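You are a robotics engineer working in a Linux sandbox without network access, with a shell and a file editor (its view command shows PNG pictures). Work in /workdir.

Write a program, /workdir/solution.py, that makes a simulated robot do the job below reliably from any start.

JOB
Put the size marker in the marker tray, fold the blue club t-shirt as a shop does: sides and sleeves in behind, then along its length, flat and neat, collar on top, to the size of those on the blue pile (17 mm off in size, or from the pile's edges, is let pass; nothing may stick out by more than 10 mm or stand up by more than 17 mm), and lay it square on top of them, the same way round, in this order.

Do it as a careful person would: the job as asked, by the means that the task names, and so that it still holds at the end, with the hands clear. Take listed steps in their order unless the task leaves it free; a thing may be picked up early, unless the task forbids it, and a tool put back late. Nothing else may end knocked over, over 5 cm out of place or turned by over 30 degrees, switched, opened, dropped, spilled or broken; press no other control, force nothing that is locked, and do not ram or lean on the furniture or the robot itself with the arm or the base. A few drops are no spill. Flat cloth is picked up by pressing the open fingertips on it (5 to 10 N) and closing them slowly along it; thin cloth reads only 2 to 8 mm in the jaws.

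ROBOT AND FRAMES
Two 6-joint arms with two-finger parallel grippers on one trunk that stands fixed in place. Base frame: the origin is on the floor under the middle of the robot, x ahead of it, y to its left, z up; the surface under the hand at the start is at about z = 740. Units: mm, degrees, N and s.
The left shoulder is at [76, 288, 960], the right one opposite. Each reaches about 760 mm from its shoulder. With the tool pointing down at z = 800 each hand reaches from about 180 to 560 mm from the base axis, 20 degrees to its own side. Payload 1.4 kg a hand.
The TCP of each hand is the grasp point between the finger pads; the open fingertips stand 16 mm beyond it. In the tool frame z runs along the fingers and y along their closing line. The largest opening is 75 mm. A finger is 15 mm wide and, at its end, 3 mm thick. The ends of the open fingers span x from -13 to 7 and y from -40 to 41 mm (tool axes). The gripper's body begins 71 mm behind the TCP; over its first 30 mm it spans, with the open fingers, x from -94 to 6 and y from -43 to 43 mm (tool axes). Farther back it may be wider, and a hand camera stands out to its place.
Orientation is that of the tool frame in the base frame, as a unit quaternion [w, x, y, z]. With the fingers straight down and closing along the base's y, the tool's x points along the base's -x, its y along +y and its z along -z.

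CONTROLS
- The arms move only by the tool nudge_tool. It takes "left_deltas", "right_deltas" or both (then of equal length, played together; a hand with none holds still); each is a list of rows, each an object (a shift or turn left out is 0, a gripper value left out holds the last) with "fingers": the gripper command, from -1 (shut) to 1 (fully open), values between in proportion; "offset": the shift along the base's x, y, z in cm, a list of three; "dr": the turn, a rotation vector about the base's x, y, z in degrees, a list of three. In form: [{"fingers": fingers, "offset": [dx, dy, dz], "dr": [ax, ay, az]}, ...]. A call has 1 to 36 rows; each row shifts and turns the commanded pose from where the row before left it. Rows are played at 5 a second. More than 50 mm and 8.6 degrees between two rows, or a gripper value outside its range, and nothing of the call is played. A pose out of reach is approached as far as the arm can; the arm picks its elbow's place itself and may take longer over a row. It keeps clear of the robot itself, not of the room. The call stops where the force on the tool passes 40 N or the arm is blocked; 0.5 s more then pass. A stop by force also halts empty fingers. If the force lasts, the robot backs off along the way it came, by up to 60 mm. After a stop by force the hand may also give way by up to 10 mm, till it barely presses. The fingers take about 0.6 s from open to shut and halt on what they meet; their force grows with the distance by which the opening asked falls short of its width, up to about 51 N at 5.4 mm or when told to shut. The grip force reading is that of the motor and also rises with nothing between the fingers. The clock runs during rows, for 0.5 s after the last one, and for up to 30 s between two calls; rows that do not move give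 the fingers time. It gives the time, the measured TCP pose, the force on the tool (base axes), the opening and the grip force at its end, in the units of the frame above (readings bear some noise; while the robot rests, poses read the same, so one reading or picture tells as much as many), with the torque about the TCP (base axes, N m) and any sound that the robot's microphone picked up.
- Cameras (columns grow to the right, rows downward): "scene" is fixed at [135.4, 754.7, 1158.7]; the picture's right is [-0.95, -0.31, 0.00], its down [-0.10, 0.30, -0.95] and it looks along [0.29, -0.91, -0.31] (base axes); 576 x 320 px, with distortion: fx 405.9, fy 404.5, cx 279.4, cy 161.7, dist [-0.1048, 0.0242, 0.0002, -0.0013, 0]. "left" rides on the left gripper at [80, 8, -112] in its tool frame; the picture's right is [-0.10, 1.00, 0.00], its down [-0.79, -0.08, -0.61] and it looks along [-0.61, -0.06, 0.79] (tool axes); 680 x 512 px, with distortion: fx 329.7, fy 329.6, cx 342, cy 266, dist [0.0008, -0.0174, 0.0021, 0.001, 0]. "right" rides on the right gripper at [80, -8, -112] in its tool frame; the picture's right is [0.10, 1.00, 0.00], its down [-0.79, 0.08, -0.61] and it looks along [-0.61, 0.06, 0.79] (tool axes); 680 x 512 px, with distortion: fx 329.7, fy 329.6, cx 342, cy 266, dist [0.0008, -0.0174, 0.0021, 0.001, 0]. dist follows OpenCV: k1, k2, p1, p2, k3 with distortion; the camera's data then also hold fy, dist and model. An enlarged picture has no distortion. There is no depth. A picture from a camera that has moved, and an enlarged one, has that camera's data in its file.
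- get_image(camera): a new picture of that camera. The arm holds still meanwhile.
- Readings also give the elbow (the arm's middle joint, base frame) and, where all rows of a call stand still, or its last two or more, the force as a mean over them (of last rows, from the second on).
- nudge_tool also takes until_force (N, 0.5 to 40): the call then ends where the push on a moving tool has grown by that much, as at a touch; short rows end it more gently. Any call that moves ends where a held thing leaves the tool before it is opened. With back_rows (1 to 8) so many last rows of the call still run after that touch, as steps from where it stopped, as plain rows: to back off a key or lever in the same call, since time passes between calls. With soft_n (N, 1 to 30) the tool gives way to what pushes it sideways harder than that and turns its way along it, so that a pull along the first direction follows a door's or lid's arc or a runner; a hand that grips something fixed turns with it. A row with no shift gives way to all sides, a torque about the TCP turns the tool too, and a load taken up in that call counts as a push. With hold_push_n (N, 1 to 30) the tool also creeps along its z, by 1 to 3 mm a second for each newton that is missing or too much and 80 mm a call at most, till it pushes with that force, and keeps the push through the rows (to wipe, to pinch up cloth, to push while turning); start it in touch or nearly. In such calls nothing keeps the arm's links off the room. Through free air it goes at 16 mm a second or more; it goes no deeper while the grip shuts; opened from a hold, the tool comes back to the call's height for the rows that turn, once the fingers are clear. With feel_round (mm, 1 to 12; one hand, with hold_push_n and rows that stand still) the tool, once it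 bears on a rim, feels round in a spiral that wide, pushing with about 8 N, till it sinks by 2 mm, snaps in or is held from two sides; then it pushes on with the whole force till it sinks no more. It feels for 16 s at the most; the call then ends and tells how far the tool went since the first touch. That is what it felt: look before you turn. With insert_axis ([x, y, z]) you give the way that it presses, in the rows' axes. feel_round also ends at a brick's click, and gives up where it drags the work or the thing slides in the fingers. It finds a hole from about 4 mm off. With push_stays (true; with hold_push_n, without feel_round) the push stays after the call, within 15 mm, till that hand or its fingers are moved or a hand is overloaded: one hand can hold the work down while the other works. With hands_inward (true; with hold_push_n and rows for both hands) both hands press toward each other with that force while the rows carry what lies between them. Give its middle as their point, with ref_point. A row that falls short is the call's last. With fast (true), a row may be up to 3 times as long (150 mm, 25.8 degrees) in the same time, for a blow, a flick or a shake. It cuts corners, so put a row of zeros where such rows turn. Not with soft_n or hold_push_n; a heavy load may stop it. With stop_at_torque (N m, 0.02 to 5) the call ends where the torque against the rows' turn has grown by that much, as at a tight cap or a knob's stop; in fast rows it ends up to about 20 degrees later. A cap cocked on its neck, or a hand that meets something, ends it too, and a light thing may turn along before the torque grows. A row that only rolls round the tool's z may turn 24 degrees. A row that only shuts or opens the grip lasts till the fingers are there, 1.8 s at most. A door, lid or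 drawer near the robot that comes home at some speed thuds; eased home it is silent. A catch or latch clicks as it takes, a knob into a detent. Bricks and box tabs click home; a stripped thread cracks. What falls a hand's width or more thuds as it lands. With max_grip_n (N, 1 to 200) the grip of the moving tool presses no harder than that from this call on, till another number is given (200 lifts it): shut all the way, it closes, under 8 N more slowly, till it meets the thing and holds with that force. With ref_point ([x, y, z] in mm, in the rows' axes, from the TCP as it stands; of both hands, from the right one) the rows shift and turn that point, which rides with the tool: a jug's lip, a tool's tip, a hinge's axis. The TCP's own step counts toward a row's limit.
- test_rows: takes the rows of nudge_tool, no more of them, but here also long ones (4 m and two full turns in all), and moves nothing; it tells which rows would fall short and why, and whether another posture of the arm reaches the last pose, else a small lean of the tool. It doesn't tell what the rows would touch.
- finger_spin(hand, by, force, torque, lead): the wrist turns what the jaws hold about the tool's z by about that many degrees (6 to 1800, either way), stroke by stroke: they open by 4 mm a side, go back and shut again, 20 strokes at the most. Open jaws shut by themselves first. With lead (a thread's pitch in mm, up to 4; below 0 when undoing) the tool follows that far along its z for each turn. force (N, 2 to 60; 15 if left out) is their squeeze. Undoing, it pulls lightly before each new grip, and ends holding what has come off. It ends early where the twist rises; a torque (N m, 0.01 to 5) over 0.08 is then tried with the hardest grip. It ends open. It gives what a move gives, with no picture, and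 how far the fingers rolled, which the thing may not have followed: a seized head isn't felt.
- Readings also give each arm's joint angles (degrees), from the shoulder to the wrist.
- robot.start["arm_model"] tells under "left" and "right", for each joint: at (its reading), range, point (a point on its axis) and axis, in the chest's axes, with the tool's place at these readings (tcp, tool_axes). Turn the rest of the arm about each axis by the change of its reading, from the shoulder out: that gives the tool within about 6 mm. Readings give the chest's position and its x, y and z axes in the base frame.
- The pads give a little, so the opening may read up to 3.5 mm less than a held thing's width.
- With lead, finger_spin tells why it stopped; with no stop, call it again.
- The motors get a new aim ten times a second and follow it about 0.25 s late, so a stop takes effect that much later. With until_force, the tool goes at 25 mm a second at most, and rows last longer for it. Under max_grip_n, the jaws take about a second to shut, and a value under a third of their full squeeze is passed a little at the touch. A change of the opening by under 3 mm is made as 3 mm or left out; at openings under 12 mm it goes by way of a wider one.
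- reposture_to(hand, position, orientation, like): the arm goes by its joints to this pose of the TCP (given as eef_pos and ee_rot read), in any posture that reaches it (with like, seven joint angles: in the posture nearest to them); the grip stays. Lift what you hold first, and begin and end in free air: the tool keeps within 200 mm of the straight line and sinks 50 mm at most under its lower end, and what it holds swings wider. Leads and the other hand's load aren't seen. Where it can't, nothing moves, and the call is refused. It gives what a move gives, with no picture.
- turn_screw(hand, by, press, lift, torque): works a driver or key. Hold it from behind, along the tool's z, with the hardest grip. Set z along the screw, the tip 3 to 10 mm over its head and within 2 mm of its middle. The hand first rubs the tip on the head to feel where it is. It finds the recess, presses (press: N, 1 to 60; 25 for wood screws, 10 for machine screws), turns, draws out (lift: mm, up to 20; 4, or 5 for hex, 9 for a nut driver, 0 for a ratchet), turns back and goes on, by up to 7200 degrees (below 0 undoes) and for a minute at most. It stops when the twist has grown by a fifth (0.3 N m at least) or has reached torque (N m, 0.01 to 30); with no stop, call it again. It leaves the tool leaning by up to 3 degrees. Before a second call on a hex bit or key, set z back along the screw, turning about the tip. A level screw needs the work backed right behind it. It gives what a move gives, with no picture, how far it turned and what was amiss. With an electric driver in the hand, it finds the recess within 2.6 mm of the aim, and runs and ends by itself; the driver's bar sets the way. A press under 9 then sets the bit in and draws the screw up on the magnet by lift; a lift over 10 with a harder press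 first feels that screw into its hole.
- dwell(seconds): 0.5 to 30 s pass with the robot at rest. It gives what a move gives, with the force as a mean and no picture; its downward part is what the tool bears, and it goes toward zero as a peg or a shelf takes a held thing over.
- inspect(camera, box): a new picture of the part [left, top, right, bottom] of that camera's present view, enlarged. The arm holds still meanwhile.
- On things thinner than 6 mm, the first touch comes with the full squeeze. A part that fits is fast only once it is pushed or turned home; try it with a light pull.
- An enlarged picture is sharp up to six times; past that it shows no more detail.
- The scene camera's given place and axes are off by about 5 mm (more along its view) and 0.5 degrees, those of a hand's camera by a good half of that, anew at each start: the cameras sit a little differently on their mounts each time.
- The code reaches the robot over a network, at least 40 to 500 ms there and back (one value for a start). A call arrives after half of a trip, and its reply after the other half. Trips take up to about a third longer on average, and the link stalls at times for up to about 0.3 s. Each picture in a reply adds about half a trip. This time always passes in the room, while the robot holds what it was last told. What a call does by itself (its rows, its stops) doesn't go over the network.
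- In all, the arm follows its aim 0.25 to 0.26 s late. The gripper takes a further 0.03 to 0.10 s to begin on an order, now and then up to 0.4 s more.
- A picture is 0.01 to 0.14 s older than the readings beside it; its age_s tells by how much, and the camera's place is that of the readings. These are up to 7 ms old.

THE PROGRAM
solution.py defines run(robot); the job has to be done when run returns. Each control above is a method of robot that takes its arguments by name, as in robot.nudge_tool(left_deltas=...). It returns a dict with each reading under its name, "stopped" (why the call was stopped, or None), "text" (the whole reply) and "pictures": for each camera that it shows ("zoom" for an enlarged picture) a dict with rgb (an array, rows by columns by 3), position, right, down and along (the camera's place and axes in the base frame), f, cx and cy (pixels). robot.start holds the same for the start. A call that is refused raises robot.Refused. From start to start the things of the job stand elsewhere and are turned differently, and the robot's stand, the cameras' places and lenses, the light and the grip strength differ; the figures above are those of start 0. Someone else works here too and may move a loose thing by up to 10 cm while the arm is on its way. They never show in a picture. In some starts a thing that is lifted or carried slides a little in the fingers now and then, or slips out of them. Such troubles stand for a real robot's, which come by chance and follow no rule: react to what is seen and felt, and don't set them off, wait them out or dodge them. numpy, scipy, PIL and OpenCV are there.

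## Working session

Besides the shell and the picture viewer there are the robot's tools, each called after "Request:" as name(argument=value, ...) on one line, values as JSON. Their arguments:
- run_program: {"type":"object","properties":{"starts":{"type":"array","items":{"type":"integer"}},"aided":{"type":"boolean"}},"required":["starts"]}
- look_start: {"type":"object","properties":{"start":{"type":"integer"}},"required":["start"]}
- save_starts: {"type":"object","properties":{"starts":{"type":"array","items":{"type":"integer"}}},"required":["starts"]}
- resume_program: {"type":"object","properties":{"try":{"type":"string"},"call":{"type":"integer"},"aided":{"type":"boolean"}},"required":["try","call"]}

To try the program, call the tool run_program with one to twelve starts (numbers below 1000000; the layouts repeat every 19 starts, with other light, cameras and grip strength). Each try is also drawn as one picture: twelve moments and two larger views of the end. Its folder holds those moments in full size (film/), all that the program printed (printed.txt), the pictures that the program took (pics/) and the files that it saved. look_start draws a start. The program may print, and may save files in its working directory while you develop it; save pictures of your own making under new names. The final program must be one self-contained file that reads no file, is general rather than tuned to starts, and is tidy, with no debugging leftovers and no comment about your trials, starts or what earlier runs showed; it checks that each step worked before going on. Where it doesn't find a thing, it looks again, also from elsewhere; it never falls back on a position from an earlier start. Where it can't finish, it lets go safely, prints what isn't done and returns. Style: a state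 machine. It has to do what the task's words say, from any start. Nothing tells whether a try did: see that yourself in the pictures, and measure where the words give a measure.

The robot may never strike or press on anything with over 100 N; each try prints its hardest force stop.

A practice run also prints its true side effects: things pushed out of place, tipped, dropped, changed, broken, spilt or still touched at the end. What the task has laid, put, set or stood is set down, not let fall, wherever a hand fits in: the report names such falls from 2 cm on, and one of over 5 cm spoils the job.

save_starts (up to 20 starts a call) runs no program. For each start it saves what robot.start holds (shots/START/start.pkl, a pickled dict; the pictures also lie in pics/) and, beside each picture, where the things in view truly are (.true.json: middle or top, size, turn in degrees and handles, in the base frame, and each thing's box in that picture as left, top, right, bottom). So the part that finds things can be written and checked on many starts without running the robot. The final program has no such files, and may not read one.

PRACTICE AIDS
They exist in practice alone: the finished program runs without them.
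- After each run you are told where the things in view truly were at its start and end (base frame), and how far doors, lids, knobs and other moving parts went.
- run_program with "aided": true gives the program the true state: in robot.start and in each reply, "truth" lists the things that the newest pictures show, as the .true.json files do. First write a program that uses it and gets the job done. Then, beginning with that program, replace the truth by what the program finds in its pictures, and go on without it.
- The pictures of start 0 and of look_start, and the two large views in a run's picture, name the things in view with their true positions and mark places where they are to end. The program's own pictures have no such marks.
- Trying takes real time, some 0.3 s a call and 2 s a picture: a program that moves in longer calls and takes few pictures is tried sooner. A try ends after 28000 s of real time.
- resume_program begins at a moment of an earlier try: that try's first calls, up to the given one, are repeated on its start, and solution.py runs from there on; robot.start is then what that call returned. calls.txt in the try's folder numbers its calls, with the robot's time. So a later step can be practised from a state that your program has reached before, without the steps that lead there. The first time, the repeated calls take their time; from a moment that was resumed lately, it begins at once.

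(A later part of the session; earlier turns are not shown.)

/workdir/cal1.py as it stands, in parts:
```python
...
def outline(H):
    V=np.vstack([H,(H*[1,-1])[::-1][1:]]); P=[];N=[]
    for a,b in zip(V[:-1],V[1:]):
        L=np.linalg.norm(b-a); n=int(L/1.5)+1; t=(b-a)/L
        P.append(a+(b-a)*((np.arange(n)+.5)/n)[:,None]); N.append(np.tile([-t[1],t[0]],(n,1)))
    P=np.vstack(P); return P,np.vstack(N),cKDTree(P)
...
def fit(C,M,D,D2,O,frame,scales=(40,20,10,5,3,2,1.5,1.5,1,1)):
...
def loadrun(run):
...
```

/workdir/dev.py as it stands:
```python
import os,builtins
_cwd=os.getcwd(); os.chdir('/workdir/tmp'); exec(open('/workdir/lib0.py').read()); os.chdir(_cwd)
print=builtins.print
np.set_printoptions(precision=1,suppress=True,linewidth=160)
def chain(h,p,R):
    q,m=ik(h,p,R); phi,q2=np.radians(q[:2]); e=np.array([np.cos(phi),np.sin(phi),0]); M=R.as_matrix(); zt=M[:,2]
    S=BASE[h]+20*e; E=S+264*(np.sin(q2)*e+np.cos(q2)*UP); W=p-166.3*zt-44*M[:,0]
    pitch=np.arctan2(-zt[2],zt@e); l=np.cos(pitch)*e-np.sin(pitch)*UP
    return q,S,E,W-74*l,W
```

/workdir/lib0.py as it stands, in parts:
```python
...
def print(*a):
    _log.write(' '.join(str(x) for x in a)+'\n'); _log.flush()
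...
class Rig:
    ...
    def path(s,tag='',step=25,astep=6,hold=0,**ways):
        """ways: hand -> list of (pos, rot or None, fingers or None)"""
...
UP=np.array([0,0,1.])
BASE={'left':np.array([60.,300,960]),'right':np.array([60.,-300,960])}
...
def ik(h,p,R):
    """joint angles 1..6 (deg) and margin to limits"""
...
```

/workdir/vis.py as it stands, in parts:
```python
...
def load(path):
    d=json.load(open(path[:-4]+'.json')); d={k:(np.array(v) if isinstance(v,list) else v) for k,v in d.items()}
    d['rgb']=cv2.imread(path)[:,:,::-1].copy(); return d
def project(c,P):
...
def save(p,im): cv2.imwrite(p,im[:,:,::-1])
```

View /workdir/tmp/a.png

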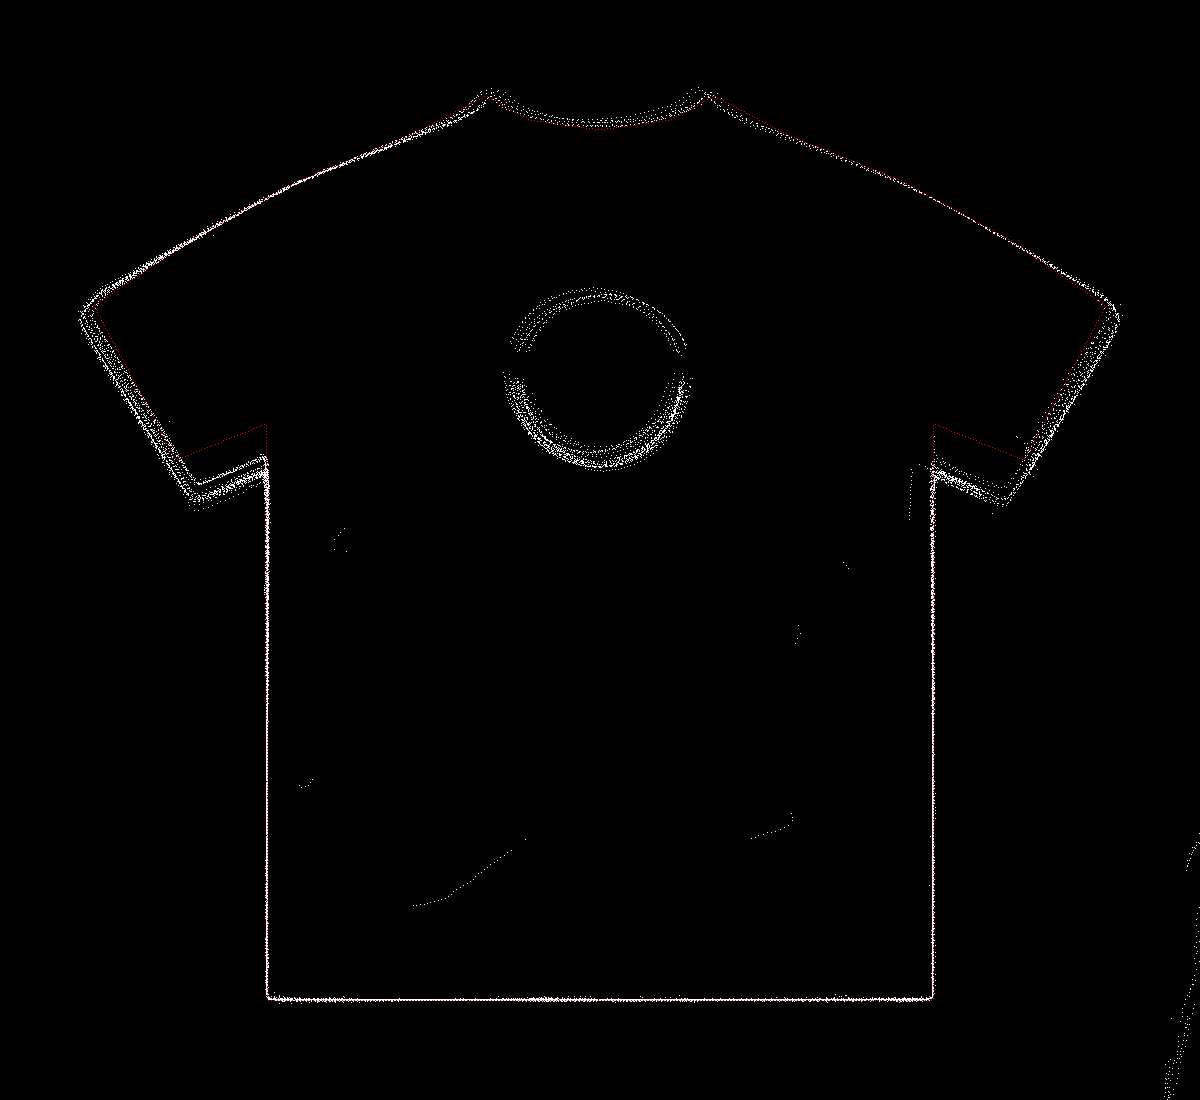

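```bash
cd /workdir; cat > cal2.py <<'E'
from cal1 import *
H=np.array([(0,0),(0,166.5),(140,166.5),(266,166.5),(249,202),(342,259),(354,246),(381,200),(408,150),(430,97),(441,70),(454,53),(442,33),(437,0)],float)
disc=np.array([310,44.])
def full(H,disc):
    P,N,_=outline(H); a=np.radians(np.arange(0,360,2.)); n=np.c_[np.cos(a),np.sin(a)]
    P=np.vstack([P,[disc[0],0]+disc[1]*n]); return P,np.vstack([N,n]),cKDTree(P)
if __name__=='__main__':
  runs={r:loadrun(r) for r in sorted(glob.glob('runs/009*'))}
  for it in range(4):
    O=full(H,disc); Q=[];S=[]
    for run,(cal,frame) in runs.items():
      for r in cal['recs']:
        if r['D'] is None: continue
        if it==0:
            best=None
            for d in [(0,0,0),(3,0,0),(-3,0,0),(0,3,0),(0,-3,0)]:
                x=fit(r['C0'],Rot.from_rotvec(np.radians(d)).as_matrix()@r['M0'],None,r['D'],O,frame,scales=(40,30,20,10,5,4,3,3))
                if best is None or x[2]>best[2]: best=x
                if x[2]>0.75*len(x[4]): break
        else: best=fit(r['C'],r['M'],None,r['D'],O,frame,scales=(3,2,1.5,1,1))
        r['C'],r['M'],r['n'],r['H'],q,e,sc=best; r['tot']=len(q)
        if r['n']>0.6*len(q): k=(e<5)&(sc<2); Q.append(q[k]); S.append(sc[k])
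    Q=np.vstack(Q);S=np.hstack(S); sel=np.random.default_rng(0).choice(len(Q),15000); 
    def res(x):
        h=H+x[:-2].reshape(-1,2); h[:2]=[(0,0),(0,166.5)]; h[-1,1]=0; h[2,0]=140
        P,N,T=full(h,disc+x[-2:]); d,i=T.query(Q[sel]); return np.r_[((Q[sel]-P[i])*N[i]).sum(1)/S[sel],x*.5]
    x=np.zeros(H.size+2)
    for k in range(3):
        r0=res(x); J=np.stack([(res(x+np.eye(len(x))[j]*.3)-r0)/.3 for j in range(len(x))],1); J[np.abs(J)>3]=0; w=1/(1+r0**2)
        x-=np.linalg.solve(J.T@(J*w[:,None]),J.T@(w*r0))
    H=H+x[:-2].reshape(-1,2); disc=disc+x[-2:]; print(it,np.median(np.abs(r0)),H.round(1).tolist(),disc,flush=True)
  im=np.zeros((1100,1200,3),np.uint8)
  for a in Q: cv2.circle(im,(int(600-2*a[1]),int(1000-2*a[0])),0,(255,255,255))
  for a in O[0]: cv2.circle(im,(int(600-2*a[1]),int(1000-2*a[0])),0,(0,0,255))
  cv2.imwrite('tmp/a.png',im)
  pickle.dump((runs,H,disc),open('tmp/cal.pkl','wb'))
E
time python3 cal2.py
```

```text
0 0.25591158016984333 [[0.0, 0.0], [0.0, 166.5], [140.0, 166.4], [264.9, 166.4], [249.2, 203.0], [340.9, 260.1], [352.0, 250.1], [382.1, 198.8], [407.4, 151.9], [429.6, 96.8], [440.7, 68.7], [453.2, 54.2], [441.9, 33.6], [437.5, 0.0]] [309.7  42.6]
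1 0.1802619044927516 [[0.0, 0.0], [0.0, 166.5], [140.0, 166.4], [264.6, 166.5], [249.0, 203.3], [340.4, 260.6], [351.3, 251.5], [382.6, 198.1], [407.3, 152.3], [429.5, 96.8], [440.6, 69.0], [452.9, 54.0], [441.4, 33.0], [437.4, 0.0]] [309.8  42.3]
2 0.16596443602937 [[0.0, 0.0], [0.0, 166.5], [140.0, 166.4], [264.1, 166.6], [249.0, 203.6], [339.8, 260.8], [350.6, 252.7], [383.0, 197.7], [407.1, 152.7], [429.4, 96.9], [441.0, 68.0], [453.1, 54.2], [441.7, 35.1], [437.3, 0.0]] [309.8  42.3]
3 0.1584934858822376 [[0.0, 0.0], [0.0, 166.5], [140.0, 166.4], [264.1, 166.7], [248.6, 203.7], [339.4, 260.9], [350.5, 252.9], [383.2, 197.3], [407.0, 153.1], [429.4, 96.9], [440.9, 68.2], [453.3, 54.2], [442.1, 36.1], [436.9, 0.0]] [309.8  42.3]
real	0m20.879s
user	0m21.195s
sys	0m0.964s
```

View /workdir/tmp/a.png

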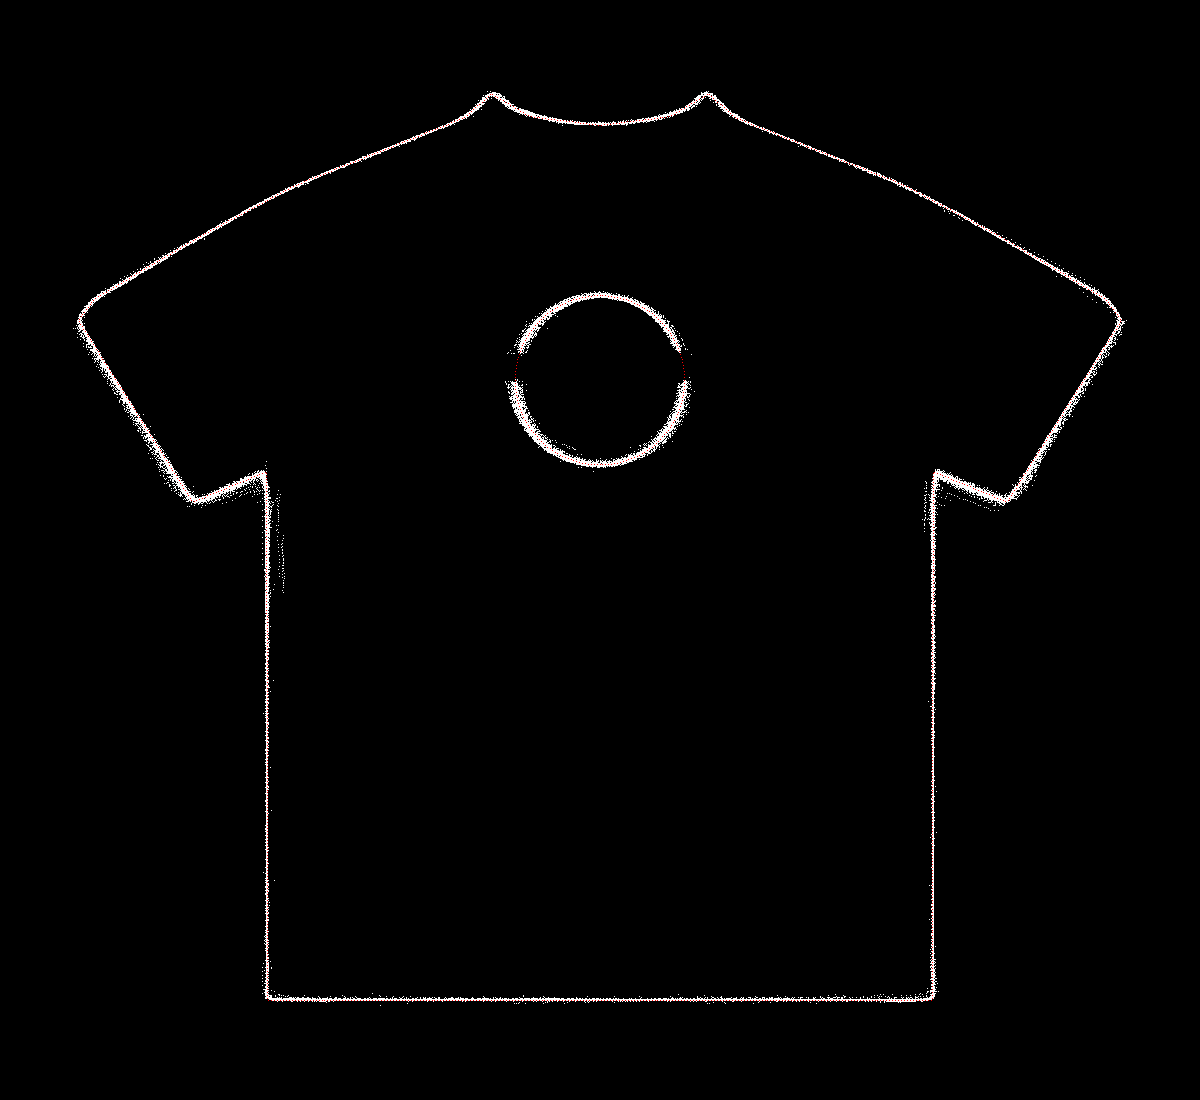

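```bash
cd /workdir; cat > cal3.py <<'E'
from dev import *
import pickle, kin
runs,H,disc=pickle.load(open('tmp/cal.pkl','rb'))
np.set_printoptions(precision=2)
def data(cal,h):
    arm=kin.Arm(cal['arm'][h]); out=[]
    for r in cal['recs']:
        if r['h']!=h or r['D'] is None or r['n']<0.7*r['tot'] or r['n']<250: continue
        q=np.radians(np.delete(r['q'],2)); p,R,J,P=arm.fk(q,True); A=J[3:].T
        y=np.r_[r['C']-r['C0'],300*Rot.from_matrix(r['M']@r['M0'].T).as_rotvec()]
        Jc=np.vstack([np.cross(A,r['C0']-P).T,300*A.T])*np.pi/180
        W=p-166.3*R[:,2]-44*R[:,0]
        com=[(1,1.4,(P[1]+P[2])/2),(2,1.0,(P[2]+P[3])/2),(3,.47,(P[3]+P[4])/2),(4,.4,W),(5,.8,W+75*R[:,2]+5*R[:,0])]
        tau=np.array([sum(m*9.81*np.cross((c-P[j])/1000,-UP)@A[j] for k,m,c in com if k>=j) for j in range(6)])
        Mt=np.zeros((6,6)); Mt[:3,:3]=R; Mt[3:,3:]=R*300*np.pi/180
        B=np.zeros((6,6)); B[:3,:3]=np.eye(3); B[3:,3:]=np.eye(3)*300*np.pi/180; B[:3,3:]=np.cross(np.eye(3),r['C0']-BASE[h]).T*np.pi/180
        cov=np.linalg.inv(r['H']+1e-6*np.eye(6))*6+np.diag([.3,.3,.3,.3,.3,.3])**2
        out.append(dict(y=y,J=Jc,tau=tau,Mt=Mt,B=B,L=np.linalg.cholesky(np.linalg.inv(cov)).T,r=r,p=p,R=R,q=q))
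    return out
def solve(D,reg,prior):
    X=[reg(d) for d in D]; w=np.ones(len(D))
    for it in range(6):
        A=np.vstack([k*d['L']@x for k,d,x in zip(w,D,X)]+[np.diag(1/np.array(prior))]); b=np.hstack([k*d['L']@d['y'] for k,d in zip(w,D)]+[np.zeros(len(prior))])
        s=np.linalg.lstsq(A,b,rcond=None)[0]; e=np.array([np.linalg.norm(d['L']@(d['y']-x@s))/6**.5 for d,x in zip(D,X)]); w=1/np.sqrt(1+(e/np.median(e)/1.5)**4)
    res=np.array([d['y']-x@s for d,x in zip(D,X)])
    tcp=np.array([a[:3]+np.cross(a[3:]/300,d['p']-d['r']['C0']) for a,d in zip(res,D)])
    return s,np.median(e),res,tcp
if __name__=='__main__':
  for run,(cal,fr) in runs.items():
    for h in('left','right'):
        D=data(cal,h); Y=np.array([d['y'] for d in D]); T=np.array([a[:3]+np.cross(a[3:]/300,d['p']-d['r']['C0']) for a,d in zip(Y,D)])
        print(run,h,len(D),'raw tcp mean',T.mean(0),'sd',T.std(0),'rot',Y[:,3:].mean(0)*.191,Y[:,3:].std(0)*.191)
        for name,reg,pr in[('off',lambda d:np.c_[d['J'],d['Mt']],[3]*6+[3]*3+[.4]*3),
            ('+tau',lambda d:np.c_[d['J'],d['Mt'],d['J'][:,1:5]*d['tau'][1:5]],[3]*6+[3]*3+[.4]*3+[1]*4),
            ('+sgn',lambda d:np.c_[d['J'],d['Mt'],d['J'][:,1:5]*d['tau'][1:5],d['J'][:,3:5]*np.tanh(d['tau'][3:5]/.1)],[3]*6+[3]*3+[.4]*3+[1]*6),
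            ('+base',lambda d:np.c_[d['J'],d['Mt'],d['J'][:,1:5]*d['tau'][1:5],d['J'][:,3:5]*np.tanh(d['tau'][3:5]/.1),d['B']],[3]*6+[3]*3+[.4]*3+[1]*6+[5]*3+[1]*3)]:
            s,e,res,tcp=solve(D,reg,pr); print('  ',name,round(e,1),'tcp',np.median(np.abs(tcp),0),'rot',np.median(np.abs(res[:,3:]),0)*.191,s if name in('+sgn','+base') else '')
E
python3 cal3.py
```

```text
runs/009_start0 left 40 raw tcp mean [-5.34  0.01  6.23] sd [4.16 6.04 5.73] rot [ 1.2  -4.28 -0.08] [1.89 0.62 0.76]
   off 3.7 tcp [4.73 1.85 2.74] rot [0.2  0.49 0.2 ] 
   +tau 2.7 tcp [2.86 2.   2.33] rot [0.25 0.6  0.2 ] 
   +sgn 2.7 tcp [2.76 1.84 2.37] rot [0.31 0.6  0.21] [ 0.96 -3.83  3.53 -4.49  2.21 -0.04  0.89  0.08 -9.29 -0.05 -0.24 -0.22  0.17 -0.06  0.15  0.14  0.14  0.32]
   +base 1.4 tcp [0.72 0.85 0.87] rot [0.11 0.22 0.11] [  0.54  -0.61   1.2   -4.39   2.11   0.03  -0.37   2.44  -1.79   0.11  -0.12  -0.1    0.06  -0.05   0.4    0.48   0.16   0.27 -14.86  -1.56   3.28   0.38
  -0.85  -0.06]
runs/009_start0 right 38 raw tcp mean [ 0.32 -1.28  0.89] sd [2.68 2.56 2.86] rot [-1.37 -1.3  -0.57] [0.32 0.56 0.5 ]
   off 2.4 tcp [2.76 1.21 1.34] rot [0.25 0.33 0.24] 
   +tau 2.2 tcp [2.01 1.32 1.41] rot [0.19 0.31 0.23] 
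   +sgn 2.2 tcp [1.78 1.44 1.38] rot [0.17 0.31 0.22] [ 0.4   0.09 -0.06  0.47  2.16  0.11  0.14 -1.32 -1.37 -0.46 -0.15  0.07  0.03 -0.11  0.64 -0.7   0.1   0.22]
   +base 1.1 tcp [0.81 0.58 1.23] rot [0.13 0.2  0.1 ] [ 0.3  -0.6   0.5   0.61  1.66  0.47  0.17 -1.46 -1.24 -0.46 -0.16  0.05  0.05 -0.09  0.54  0.66  0.13  0.09  1.66  3.06 -1.01 -0.44 -0.89  0.03]
runs/009_start15 left 38 raw tcp mean [ 1.55  5.34 -4.61] sd [3.25 4.32 4.05] rot [-0.74  1.93 -0.69] [1.02 0.54 0.77]
   off 2.9 tcp [1.08 1.85 1.59] rot [0.12 0.23 0.18] 
   +tau 2.6 tcp [0.96 1.95 1.53] rot [0.17 0.17 0.17] 
   +sgn 2.6 tcp [0.97 1.88 1.5 ] rot [0.13 0.16 0.19] [-1.32 -0.06 -0.56  1.57 -2.3  -1.36 -1.69  3.83  6.46  0.04 -0.33 -0.09  0.02 -0.03  0.57  1.89  0.37 -0.27]
   +base 1.3 tcp [0.57 0.92 0.77] rot [0.13 0.14 0.1 ] [-0.72 -0.18  0.59  1.47 -2.75 -0.7  -1.12  3.03  2.45  0.15 -0.23 -0.12  0.05 -0.06  0.49  1.18  0.17  0.09  6.94  1.96 -2.41  0.37 -1.04  0.08]
runs/009_start15 right 34 raw tcp mean [-6.27 -2.52  5.03] sd [2.63 3.1  2.72] rot [-0.42 -0.67 -0.04] [0.23 0.41 0.22]
   off 2.1 tcp [1.88 1.31 1.66] rot [0.17 0.26 0.16] 
   +tau 1.8 tcp [1.55 1.44 1.72] rot [0.2  0.21 0.13] 
   +sgn 1.8 tcp [1.47 1.49 1.7 ] rot [0.2  0.21 0.13] [ 0.19 -1.12  0.12 -0.44  0.66  0.01  3.88  1.27 -5.66 -0.27 -0.14 -0.1   0.06  0.06  0.37  0.45  0.3   0.09]
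   +base 1.1 tcp [1.03 0.8  0.96] rot [0.09 0.15 0.1 ] [ 0.06  0.1  -0.17 -0.4   0.16  0.12  2.83  0.91 -5.18 -0.33 -0.06 -0.03  0.02  0.06  0.22  0.53  0.37  0.16 -2.18 -0.32 -0.33 -0.07 -1.1   0.01]
runs/009_start17 left 38 raw tcp mean [  6.86  12.11 -10.29] sd [6.12 8.73 5.42] rot [3.36 4.45 1.8 ] [1.87 2.08 0.72]
   off 5.8 tcp [2.48 3.85 4.07] rot [0.33 0.26 0.21] 
   +tau 4.7 tcp [2.55 3.9  3.01] rot [0.41 0.44 0.17] 
   +sgn 3.8 tcp [2.85 3.84 3.12] rot [0.35 0.47 0.19] [-0.47  4.91 -5.59  7.75  1.67  1.   -4.53  3.58 10.21  0.24 -0.05 -0.28 -0.17  0.09  0.32 -1.97 -0.52  0.58]
   +base 1.4 tcp [1.02 1.56 0.92] rot [0.15 0.16 0.14] [ 0.35  0.15 -0.32  6.46  1.55  2.08 -3.56  1.79  2.29 -0.   -0.08 -0.09  0.03 -0.03  0.4   0.15  0.08  0.25 23.23 -1.25 -5.22  0.12 -0.54 -0.04]
runs/009_start17 right 33 raw tcp mean [-3.69 -1.08 -2.69] sd [4.35 3.13 3.14] rot [ 1.56  0.73 -4.15] [1.39 1.18 0.63]
   off 2.6 tcp [2.16 1.6  2.15] rot [0.16 0.46 0.18] 
   +tau 2.1 tcp [1.92 1.   2.23] rot [0.2  0.47 0.17] 
   +sgn 2.2 tcp [1.98 1.12 2.25] rot [0.19 0.45 0.18] [-0.2  -1.17  2.3  -1.02  0.01  4.73 -2.2   2.2  -0.66  0.04  0.1   0.02  0.04 -0.15 -0.04  1.07  0.16 -0.14]
   +base 1.4 tcp [1.01 1.09 0.9 ] rot [0.1  0.2  0.12] [-0.14  1.26 -0.52  0.48 -0.76  5.2  -2.74  1.04  2.07 -0.03  0.17  0.07  0.01  0.09  0.14  1.12 -1.19 -0.03 -3.87 -5.67 -0.68  0.12 -1.83 -0.02]
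runs/009_start9 left 35 raw tcp mean [ 2.95  1.92 -5.79] sd [3.1  7.17 2.57] rot [0.04 0.62 0.73] [0.89 0.65 0.3 ]
   off 3.7 tcp [1.45 2.11 1.77] rot [0.31 0.35 0.2 ] 
   +tau 3.0 tcp [1.37 1.45 1.46] rot [0.27 0.2  0.19] 
   +sgn 2.6 tcp [1.27 1.41 1.39] rot [0.26 0.21 0.2 ] [-0.47 -0.38  0.87  0.79 -0.26  0.32 -3.85  1.57  9.12 -0.3  -0.57 -0.06  0.01 -0.1   0.81  0.72 -0.08 -0.5 ]
   +base 1.2 tcp [0.76 0.74 0.78] rot [0.08 0.17 0.12] [ 0.01  0.32  1.62  0.23 -0.55  1.02 -3.66  1.88  7.45 -0.23 -0.04 -0.06  0.04 -0.03  0.46  0.41  0.11  0.22  4.97  1.16  0.14  0.1  -1.97 -0.  ]
runs/009_start9 right 36 raw tcp mean [ 3.18 -2.06 -7.12] sd [3.79 2.3  2.18] rot [-1.1   0.24 -0.93] [0.47 0.66 0.39]
   off 2.7 tcp [1.75 1.31 1.13] rot [0.24 0.33 0.26] 
   +tau 2.5 tcp [1.47 1.52 1.28] rot [0.18 0.24 0.26] 
   +sgn 2.6 tcp [1.42 1.61 1.31] rot [0.18 0.26 0.25] [-0.25  1.09 -1.81  1.7   0.69  0.76  1.08  0.57  4.82 -0.14 -0.35  0.03  0.01  0.05  0.4   0.17  0.04  0.19]
   +base 1.4 tcp [0.95 0.84 0.62] rot [0.13 0.16 0.13] [ 0.21  0.56 -0.96  1.58  0.08  1.53  0.46  1.05  5.17 -0.09 -0.22 -0.01  0.04 -0.    0.51  0.56  0.12  0.16  4.51 -2.01 -0.8  -0.38 -1.02  0.02]
```

```bash
cd /workdir
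cat > cal4.py <<'E'
from dev import *
import pickle
runs,H,disc=pickle.load(open('tmp/cal.pkl','rb'))
np.set_printoptions(precision=2)
def chain(h,q):
    phi,q2,q3,q4,q5,q6=np.radians(q); e=np.array([np.cos(phi),np.sin(phi),0]); n=np.cross(UP,e)
    d=lambda a:np.sin(a)*e+np.cos(a)*UP
    S=BASE[h]+20*e; E=S+264*d(q2); J=E+252.24*d(q2+np.pi-q3-np.radians(13.76)); l=d(q2-q3+q4+np.pi); W=J+74*l
    zt=np.sin(q5)*l-np.cos(q5)*n; k=np.cross(n,l); xt=np.cos(q6)*k+np.sin(q6)*np.cross(zt,k)
    return [S,E,J,W],n,k,W+166.3*zt+44*xt,np.c_[xt,np.cross(zt,xt),zt]
def torques(h,q):
    (S,E,J,W),n,k,p,M=chain(h,q); com=[(S+E)/2,(E+J)/2,(J+W)/2,W+50*M[:,2]]; m=[1.4,1,.47,1.2]
    return np.array([sum(m[j]*np.cross(com[j]-P,-UP)@a for j in range(i,4)) for i,(P,a) in enumerate([(S,n),(E,-n),(J,n),(W,-k)])])*9.81e-3
def true(h,q,th,tau):
    dq=th[:6].copy(); dq[1:5]+=th[18:22]*tau; dq[3:5]+=th[22:24]*np.tanh(tau[2:]/th[24])
    _,_,_,p,M=chain(h,q+dq); B=Rot.from_rotvec(np.radians(th[9:12])).as_matrix()
    return B@(p-REF)+REF+th[6:9],B@M
REF=np.array([400,0,800.])
def cam(h,d,th):
    p,M=true(h,d['q'],th,d['tau']); return p+M@(d['mp']+th[12:15]),M@Rot.from_rotvec(np.radians(th[15:18])).as_matrix()@d['mM']
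def data(cal,h):
    out=[]
    for r in cal['recs']:
        if r['h']!=h or r['D'] is None or r['n']<0.7*r['tot'] or r['n']<250: continue
        w=r['rot']; R=Rot.from_quat(w[1:]+w[:1]); p=np.array(r['p']); q,m=ik(h,p,R); M=R.as_matrix()
        cov=np.linalg.inv(r['H']+1e-6*np.eye(6))*6+np.diag([.5,.5,.5,.5,.5,.5])**2
        out.append(dict(q=q,tau=torques(h,q),mp=M.T@(r['C0']-p),mM=M.T@r['M0'],L=np.linalg.cholesky(np.linalg.inv(cov)).T,r=r,p=p))
    return out
def err(h,d,th):
    C,M=cam(h,d,th); return np.r_[d['r']['C']-C,300*Rot.from_matrix(d['r']['M']@M.T).as_rotvec()]
def solve(h,D,mu,sd,it=4):
    th=mu.copy(); free=np.where(sd>0)[0]
    for k in range(it):
        f=lambda t:np.array([d['L']@err(h,d,t) for d in D]); r=f(th); e=np.linalg.norm(r,axis=1)/6**.5; w=1/np.sqrt(1+(e/max(np.median(e),1)/1.5)**4) if k else e*0+1
        J=np.stack([((f(th+np.eye(len(th))[j]*.01)-r)*w[:,None]).ravel()/.01 for j in free],1)
        th[free]-=np.linalg.solve(J.T@J+np.diag(sd[free]**-2.),J.T@(r*w[:,None]).ravel()+(th-mu)[free]/sd[free]**2)
    return th
def report(h,D,th):
    R=np.array([err(h,d,th) for d in D]); T=np.array([a[:3]+np.cross(a[3:]/300,d['p']-d['r']['C0']) for a,d in zip(R,D)])
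    return np.median([np.linalg.norm(d['L']@a)/6**.5 for a,d in zip(R,D)]),np.median(np.abs(T),0),np.median(np.abs(R[:,3:]),0)*.191,R
if __name__=='__main__':
  d=runs['runs/009_start0'][0]['recs'][5]; w=d['rot']; R=Rot.from_quat(w[1:]+w[:1]); q,_=ik('left',np.array(d['p']),R); print(q,d['q'],chain('left',q)[3],d['p'],np.abs(chain('left',q)[4]-R.as_matrix()).max())
  mu=np.zeros(25); mu[24]=.1; sd=np.array([1,1,1,4,3,3, 15,15,15,1.5,1.5,1.5, 4,4,4,.4,.4,.4, .5,.5,1,1,1,1,0])
  for run,(cal,fr) in runs.items():
    for h in('left','right'):
        D=data(cal,h); th=solve(h,D,mu,sd); print(run[-2:],h[0],*report(h,D,th)[:3]); print('     ',th[:6],th[6:12],th[12:18],th[18:24])
E
python3 cal4.py
```

```text
[23.71 13.81 45.96 31.08 37.44 94.84] [-23.7, 13.8, 0.0, 134.1, 31.0, 37.4, -94.8] [351.3 312.8 831.1] [351.3, 312.8, 831.1] 4.718447854656915e-16
t0 l 0.9413509323739617 [0.62 0.82 0.87] [0.1  0.2  0.11]
      [-0.43 -0.63 -1.01 -4.16  2.21  0.06] [-13.59  -1.95   6.2    0.29  -0.82  -0.15] [-0.15  2.78 -1.53  0.15 -0.14 -0.07] [ 0.06 -0.03  0.45  0.6   0.04  0.22]
t0 r 0.961541768405106 [0.82 0.56 1.16] [0.12 0.2  0.1 ]
      [ 0.11 -0.51 -0.37  0.7  -1.64  0.52] [ 3.01  2.91  1.97 -0.43 -0.9   0.23] [ 0.18 -1.45 -1.3  -0.46 -0.17  0.04] [ 0.05 -0.08  0.49  0.77  0.15  0.04]
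15 l 0.9118974306403216 [0.63 0.9  0.75] [0.12 0.13 0.11]
      [ 0.51 -0.12 -0.38  1.67 -2.72  0.67] [11.28  4.83  1.6   0.38 -1.06  0.27] [-1.21  3.17  2.28  0.17 -0.26 -0.06] [ 0.04 -0.03  0.4   1.17  0.11  0.09]
15 r 0.8675230295594127 [0.87 0.69 0.99] [0.09 0.15 0.11]
      [ 0.01  0.22  0.33 -0.03 -0.22  0.09] [ 0.33 -0.11  6.06 -0.01 -1.13  0.05] [ 2.75  0.75 -5.07 -0.36 -0.07 -0.02] [0.02 0.06 0.23 0.65 0.14 0.14]
17 l 1.1017989510106694 [0.89 1.44 0.82] [0.16 0.2  0.15]
      [ 0.17  0.02  0.16  6.46  1.43 -2.14] [22.55 -4.43 -3.08  0.09 -0.57 -0.56] [-3.19  1.69  2.11  0.   -0.12 -0.08] [ 0.04 -0.03  0.32  0.45  0.13  0.18]
17 r 1.0439309195903959 [0.99 1.33 0.99] [0.09 0.18 0.11]
      [-0.15  1.12  0.58  0.17  0.71  5.2 ] [ 0.47 -5.82  8.56 -0.02 -1.7   0.04] [-2.35  1.2   2.03 -0.03  0.15  0.08] [ 0.01  0.07  0.15  0.82 -0.7  -0.  ]
t9 l 1.0190297875323322 [0.72 0.73 0.77] [0.1  0.16 0.12]
      [ 0.15  0.29 -1.51  0.37 -0.54 -1.04] [ 9.39  0.31 10.9   0.1  -1.97 -0.19] [-3.73  1.87  7.22 -0.22 -0.06 -0.05] [ 0.04 -0.02  0.43  0.38  0.11  0.24]
t9 r 1.1539174709002158 [0.95 0.95 0.68] [0.13 0.14 0.12]
      [-0.05  0.62  0.99  1.69 -0.05  1.5 ] [ 5.57 -1.46  3.39 -0.37 -1.03  0.27] [ 0.29  1.04  5.36 -0.1  -0.21  0.  ] [ 0.04 -0.02  0.41  0.45  0.18  0.19]
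```

```bash
cd /workdir; cat > cal5.py <<'E'
from cal4 import *
mu=np.array([0,0,0,0,0,0, 4,0,4,0,-1.1,0, 0,0,0,0,0,0, .04,-.02,.37,.65,.12,.15,.1]); sd=np.array([.4,.7,1,4,2.5,3, 12,5,5,.35,.5,.35, 2.8,2,4,.3,.3,.2, 0,0,0,0,0,0,0])
rng=np.random.default_rng(0)
for run,(cal,fr) in runs.items():
    for h in('left','right'):
        D=data(cal,h); th=solve(h,D,mu,sd); s=f"{run[-2:]} {h[0]} {report(h,D,th)[0]:.2f}"
        for n in(4,7,10):
            E=[]
            for k in range(6):
                t=solve(h,[D[i] for i in rng.choice(len(D),n,replace=False)],mu,sd,3)
                E+=[true(h,d['q'],t,d['tau'])[0]-true(h,d['q'],th,d['tau'])[0] for d in D]
            s+=f'  n={n} {np.sqrt(np.mean(np.square(E),0))}'
        print(s)
        e=np.array([np.array(r['p'])-r['cmd'] for r in cal['recs'] if r['h']==h]); print('      reading-cmd',np.median(e,0),np.percentile(np.abs(e),80,axis=0))
E
python3 cal5.py
```

```text
t0 l 1.08  n=4 [1.82 1.15 1.49]  n=7 [1.09 0.59 1.28]  n=10 [0.49 0.64 0.57]
      reading-cmd [-0.3  -0.27  0.05] [3.68 3.22 2.42]
t0 r 0.99  n=4 [0.82 1.65 1.06]  n=7 [1.41 1.1  1.16]  n=10 [0.57 0.56 0.47]
      reading-cmd [ 0.22 -1.16  0.1 ] [2.91 3.84 3.44]
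15 l 0.93  n=4 [1.85 1.77 1.59]  n=7 [0.8  0.63 0.91]  n=10 [0.52 0.64 1.18]
      reading-cmd [-0.34  0.08 -0.45] [3.24 2.95 2.84]
15 r 0.91  n=4 [0.82 0.46 1.19]  n=7 [0.6  0.5  0.74]  n=10 [0.73 0.35 0.9 ]
      reading-cmd [0.02 1.11 0.15] [3.5  4.62 3.22]
17 l 1.10  n=4 [1.23 1.1  1.44]  n=7 [0.87 1.34 1.84]  n=10 [1.08 1.05 1.1 ]
      reading-cmd [ 0.23  0.63 -0.05] [3.19 2.98 2.3 ]
17 r 1.13  n=4 [1.68 1.01 1.99]  n=7 [1.17 0.73 1.62]  n=10 [1.2  1.03 1.62]
      reading-cmd [-0.54 -0.41 -0.5 ] [4.4  2.6  3.04]
t9 l 1.04  n=4 [1.32 1.41 1.7 ]  n=7 [0.68 0.56 0.94]  n=10 [0.64 0.6  0.71]
      reading-cmd [ 0.36 -0.11  0.4 ] [3.11 2.62 2.82]
t9 r 1.21  n=4 [1.22 1.   1.82]  n=7 [0.93 0.7  1.52]  n=10 [0.87 0.54 0.7 ]
      reading-cmd [ 0.5 -0.7  0.2] [2.38 3.24 3.86]
```

```bash
cd /workdir; cat > t3.py <<'E'
from dev import *
import json,glob
for run,pp in(('runs/009_start17',279.7),('runs/009_start0',303.2)):
    cal=json.load(open(run+'/cal.json')); fs=[f for f in sorted(glob.glob(run+'/pics/*.png')) if not os.path.basename(f).startswith('000')]
    for i,r in enumerate(cal['recs']):
        if r['p'][0]==pp:
            w=r['rot']; R=Rot.from_quat(w[1:]+w[:1]); print(fs[i],r['q'],r['cmd'],'z',R.as_matrix()[:,2]*100,'x',R.as_matrix()[:,0]*100,'cam',r['cam']); print(chain('left',np.array(r['p']),R)); print(cal['recs'][i-1]['p'],cal['recs'][i-1]['q'])
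E
python3 t3.py; grep -n -i "limit" runs/009_start0/calls.txt | cut -c1-400 | head -3; head -c 1200 runs/009_start0/calls.txt; ls runs/009_start0/film runs/009_start17/film
```

```text
runs/009_start17/pics/038_left.png [55.1, 5.4, 0.0, 145.6, -13.2, 107.5, 63.8] [290.1700162803284, -17.355640967170245, 830.0] z [ 61.5 -35.4 -70.5] x [-78.4 -37.1 -49.7] cam [148.6, 24.4, 879.9]
(array([-55.1,   5.3,  34.3, -13.3, 107.6, -63.8]), array([ 71.4, 283.6, 960. ]), array([  85.5,  263.5, 1222.9]), array([ 183.4,  123.1, 1037.6]), array([212. ,  82.2, 982.9]))
[384.1, 226.2, 1060.2] [-1.6, 13.7, 0.0, 74.7, 83.3, 51.9, -35.0]
runs/009_start0/pics/051_left.png [26.0, -17.5, 0.0, 164.5, -11.0, 96.7, -7.2] [319.68593786208953, 220.27098689539193, 830.0] z [ 67.1 -19.6 -71.5] x [-59.7  42.9 -67.8] cam [184.8, 271.4, 865.4]
(array([-26.1, -17.5,  15.5, -10.8,  96.8,   7.1]), array([ 78. , 291.2, 960. ]), array([   6.5,  326.1, 1211.7]), array([ 171.8,  245.3, 1039.2]), array([217.9, 222.8, 985.9]))
[299.7, 185.4, 900.6] [17.8, -36.7, 0.0, 163.7, 0.2, 87.2, 38.9]
1 1.4 s nudge_tool
2 3.8 s nudge_tool
3 4.0 s get_image
4 5.8 s nudge_tool
5 6.0 s get_image
6 7.7 s nudge_tool
7 7.9 s get_image
8 9.9 s nudge_tool
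9 10.2 s get_image
10 14.0 s nudge_tool
11 14.2 s get_image
12 19.2 s nudge_tool
13 19.4 s get_image
14 22.6 s nudge_tool
15 22.8 s get_image
16 26.8 s nudge_tool
17 27.0 s get_image
18 32.0 s nudge_tool
19 32.2 s get_image
20 35.2 s nudge_tool
21 35.4 s get_image
22 39.2 s nudge_tool
23 39.4 s get_image
24 41.2 s nudge_tool
25 41.4 s get_image
26 43.2 s nudge_tool
27 43.4 s get_image
28 47.7 s nudge_tool
29 47.9 s get_image
30 50.5 s nudge_tool
31 50.8 s get_image
32 53.2 s nudge_tool
33 53.4 s get_image
34 56.0 s nudge_tool
35 56.3 s get_image
36 59.3 s nudge_tool
37 59.5 s get_image
38 61.8 s nudge_tool
39 62.0 s get_image
40 65.0 s nudge_tool
41 65.2 s get_image
42 68.6 s nudge_tool
43 68.8 s get_image
44 70.5 s nudge_tool
45 70.8 s get_image
46 72.5 s nudge_tool
47 72.7 s get_image
48 75.8 s nudge_tool
49 76.0 s get_image
50 80.0 s nudge_tool
51 80.2 s get_image
52 85.6 s nudge_tool
53 85.9 s get_image
54 89.3 s nudge_tool
55 89.5 s get_image
56 91.9 s nudge_tool
57 92.1 s get_image
58 94.1 s nudge_tool
59 94.3 s get_image
60 97.9runs/009_start0/film:
00_0s.png
01_19s.png
02_39s.png
03_59s.png
04_76s.png
05_98s.png
06_110s.png
07_131s.png
08_158s.png
09_190s.png
10_225s.png
11_258s.png

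runs/009_start17/film:
00_0s.png
01_18s.png
02_36s.png
03_54s.png
04_77s.png
05_100s.png
06_119s.png
07_147s.png
08_175s.png
09_208s.png
10_248s.png
11_279s.png
```

```bash
cd /workdir; cat > t4.py <<'E'
import vis,numpy as np,cv2
ims=[]
for i in (0,3,8,12):
    c=vis.load(f'shots/{i}/pics/000_scene.png'); im=(255*(c['rgb']/255.)**0.5).astype(np.uint8); im=cv2.resize(im,None,fx=1.6,fy=1.6)
    for x,col in((100,(255,0,0)),(150,(0,255,0)),(200,(0,0,255))):
        for y in range(-500,500,10):
            u=vis.project(c,np.array([[x,y,893.]]))[0]*1.6; cv2.circle(im,(int(u[0]),int(u[1])),2 if y%100==0 else 1,col,-1)
    ims.append(im); print(c['position'])
vis.save('tmp/a.png',np.vstack([np.hstack(ims[:2]),np.hstack(ims[2:])]))
E
python3 t4.py
```

```text
[ 135.4  754.7 1158.7]
[ 303.5  732.5 1153.6]
[-485.  -428.  1203.5]
[  14.4  664.1 1172.9]
```

View /workdir/tmp/a.png

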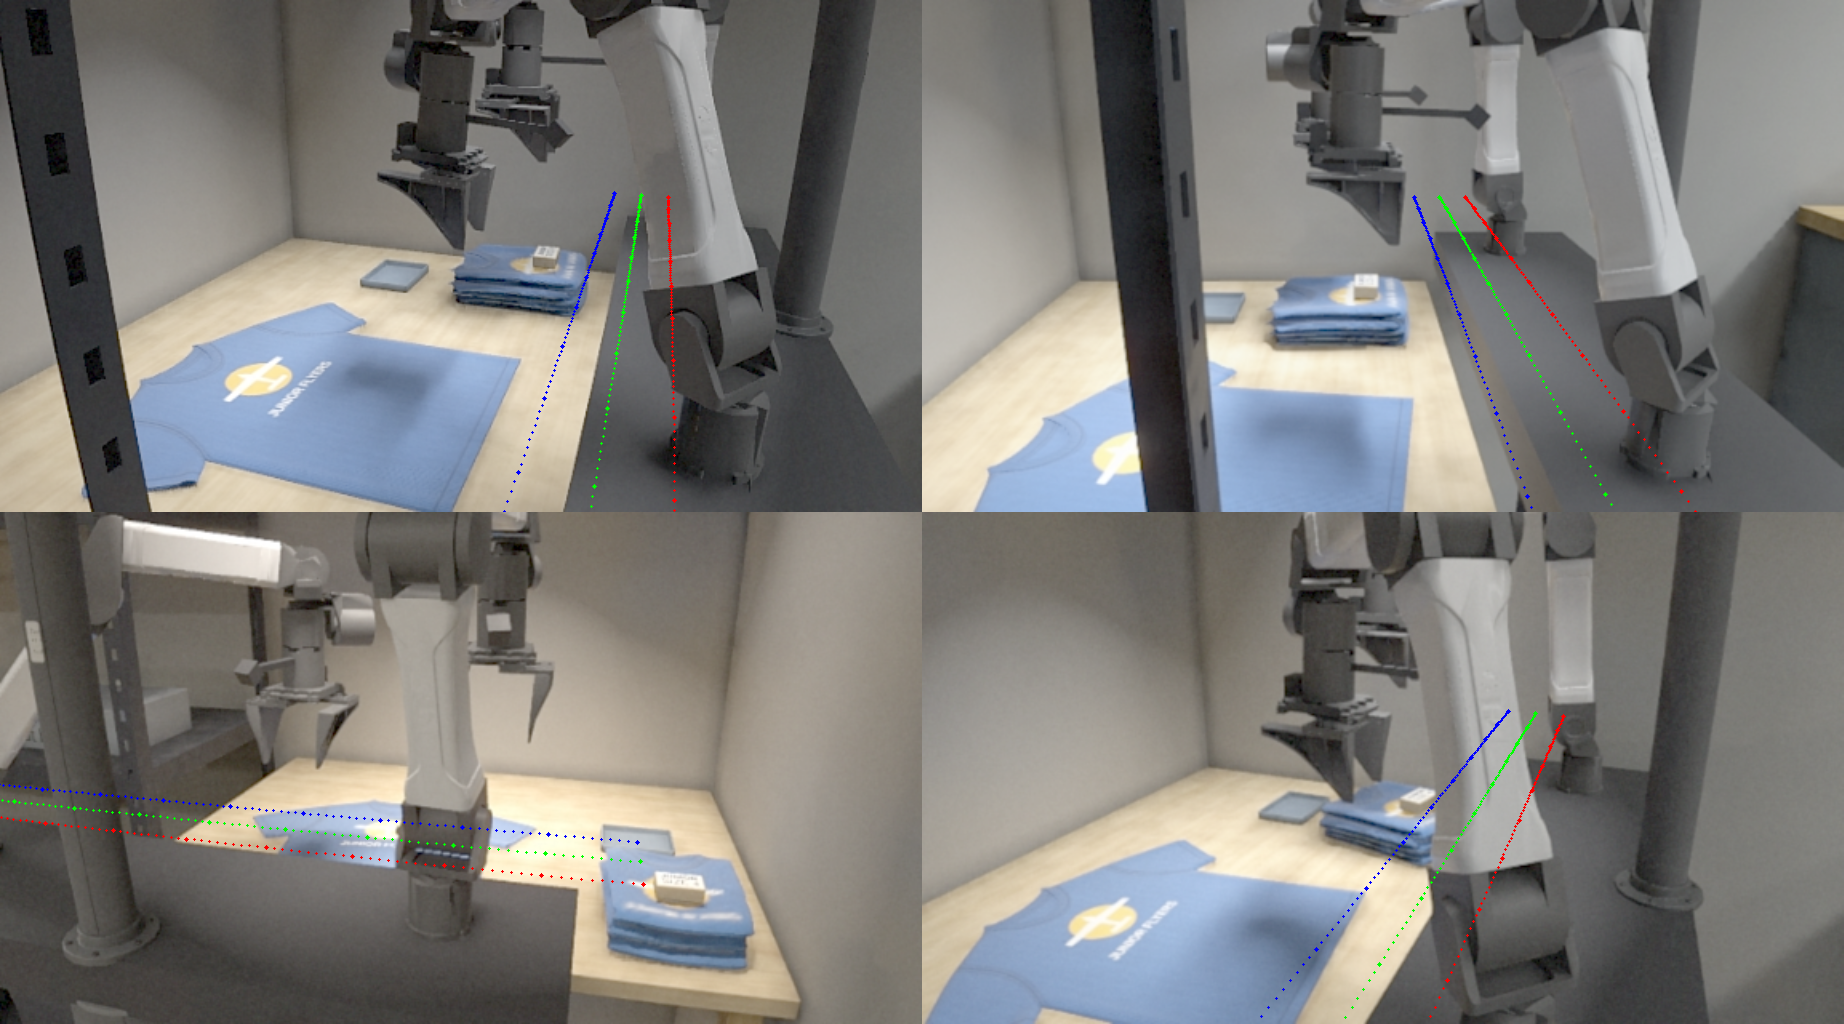

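```bash
cd /workdir; cat > t4.py <<'E'
import vis,numpy as np,cv2
from scipy.optimize import least_squares
obs=[(0,(627,217)),(3,(1435-922,233)),(8,(577,888-512))]
cs=[vis.load(f'shots/{i}/pics/000_scene.png') for i,_ in obs]
r=least_squares(lambda P:np.hstack([vis.project(c,P[None])[0]-np.array(u)/1.6 for c,(_,u) in zip(cs,obs)]),[150,-400,850.]); print(r.x,r.fun)
E
python3 t4.py
```

```text
[ 166.67255791 -437.26321759  848.51355616] [ 1.07166349  5.49171422 -0.5514501  -3.51384134  0.34572284 -1.2536442 ]
```

```bash
cd /workdir
python3 - <<'E'
import vis,numpy as np,cv2,glob
out=[]
for h in('left','right'):
    fs=[f for f in sorted(glob.glob(f'runs/009_start15/pics/*_{h}.png'))]
    S=np.array([cv2.imread(f) for f in fs]); im=(255*(np.percentile(S[...,2],92,axis=0)/255.)**.7).astype(np.uint8); im=cv2.cvtColor(im,8)
    for x in range(0,680,50): im[::4,x]=(0,255,0)
    for y in range(0,512,50): im[y,::4]=(0,255,0)
    out.append(im); c=vis.load(fs[0]); print(c['cx'],c['cy'],c['f'])
cv2.imwrite('tmp/a.png',np.hstack(out))
import pickle
for i in range(19):
    s=pickle.load(open(f'shots/{i}/start.pkl','rb')); print([(k,p['rgb'].shape[:2],round(p['f']),round(p['cx']),round(p['cy'])) for k,p in s['pictures'].items()], s['left_eef_pos'],s['right_eef_pos'])
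E
```

```text
342.0 266.0 329.7
342.0 266.0 329.7
[('scene', (320, 576), 406, 279, 162), ('right', (512, 680), 330, 342, 266), ('left', (512, 680), 330, 342, 266)] [326.9, 69.7, 953.2] [278.5, -184.5, 1011.8]
[('scene', (320, 576), 406, 279, 162), ('right', (512, 680), 330, 342, 266), ('left', (512, 680), 330, 342, 266)] [256.5, 93.2, 1020.7] [342.9, -196.3, 952.6]
[('scene', (320, 576), 406, 279, 162), ('right', (512, 680), 330, 342, 266), ('left', (512, 680), 330, 342, 266)] [264.6, 66.3, 1004.2] [343.1, -196.2, 952.6]
[('scene', (320, 576), 406, 279, 162), ('right', (512, 680), 330, 342, 266), ('left', (512, 680), 330, 342, 266)] [273.0, 31.3, 987.5] [304.9, -251.5, 993.2]
[('scene', (320, 576), 406, 279, 162), ('right', (512, 680), 330, 342, 266), ('left', (512, 680), 330, 342, 266)] [274.2, 4.6, 952.4] [349.2, -265.5, 952.0]
[('scene', (320, 576), 406, 279, 162), ('right', (512, 680), 330, 342, 266), ('left', (512, 680), 330, 342, 266)] [271.8, 37.1, 952.5] [292.9, -161.3, 992.6]
[('scene', (320, 576), 406, 279, 162), ('right', (512, 680), 330, 342, 266), ('left', (512, 680), 330, 342, 266)] [268.1, 62.0, 980.1] [337.3, -206.5, 952.2]
[('scene', (320, 576), 406, 279, 162), ('right', (512, 680), 330, 342, 266), ('left', (512, 680), 330, 342, 266)] [321.4, 98.8, 952.5] [329.1, -219.1, 992.4]
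[('scene', (320, 576), 406, 279, 162), ('right', (512, 680), 330, 342, 266), ('left', (512, 680), 330, 342, 266)] [269.2, -52.6, 953.3] [227.0, -323.5, 1018.2]
[('scene', (320, 576), 406, 279, 162), ('right', (512, 680), 330, 342, 266), ('left', (512, 680), 330, 342, 266)] [264.2, 68.8, 1004.8] [338.7, -202.9, 952.7]
[('scene', (320, 576), 406, 279, 162), ('right', (512, 680), 330, 342, 266), ('left', (512, 680), 330, 342, 266)] [267.6, 55.4, 952.8] [297.1, -260.8, 1005.8]
[('scene', (320, 576), 406, 279, 162), ('right', (512, 680), 330, 342, 266), ('left', (512, 680), 330, 342, 266)] [266.0, 63.4, 990.5] [322.1, -228.8, 952.4]
[('scene', (320, 576), 406, 279, 162), ('right', (512, 680), 330, 342, 266), ('left', (512, 680), 330, 342, 266)] [273.0, 31.5, 952.6] [312.6, -242.7, 1023.1]
[('scene', (320, 576), 406, 279, 162), ('right', (512, 680), 330, 342, 266), ('left', (512, 680), 330, 342, 266)] [266.5, 67.4, 990.2] [321.0, -231.4, 1001.6]
[('scene', (320, 576), 406, 279, 162), ('right', (512, 680), 330, 342, 266), ('left', (512, 680), 330, 342, 266)] [273.8, 24.1, 952.3] [305.0, -252.8, 1009.0]
[('scene', (320, 576), 406, 279, 162), ('right', (512, 680), 330, 342, 266), ('left', (512, 680), 330, 342, 266)] [273.4, 25.3, 986.1] [279.8, -182.7, 1027.7]
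[('scene', (320, 576), 406, 279, 162), ('right', (512, 680), 330, 342, 266), ('left', (512, 680), 330, 342, 266)] [324.9, 76.8, 952.9] [348.1, -186.4, 952.5]
[('scene', (320, 576), 406, 279, 162), ('right', (512, 680), 330, 342, 266), ('left', (512, 680), 330, 342, 266)] [264.5, 67.2, 971.8] [338.4, -301.1, 952.5]
[('scene', (320, 576), 406, 279, 162), ('right', (512, 680), 330, 342, 266), ('left', (512, 680), 330, 342, 266)] [268.4, 60.8, 993.4] [321.8, -276.8, 952.4]
```

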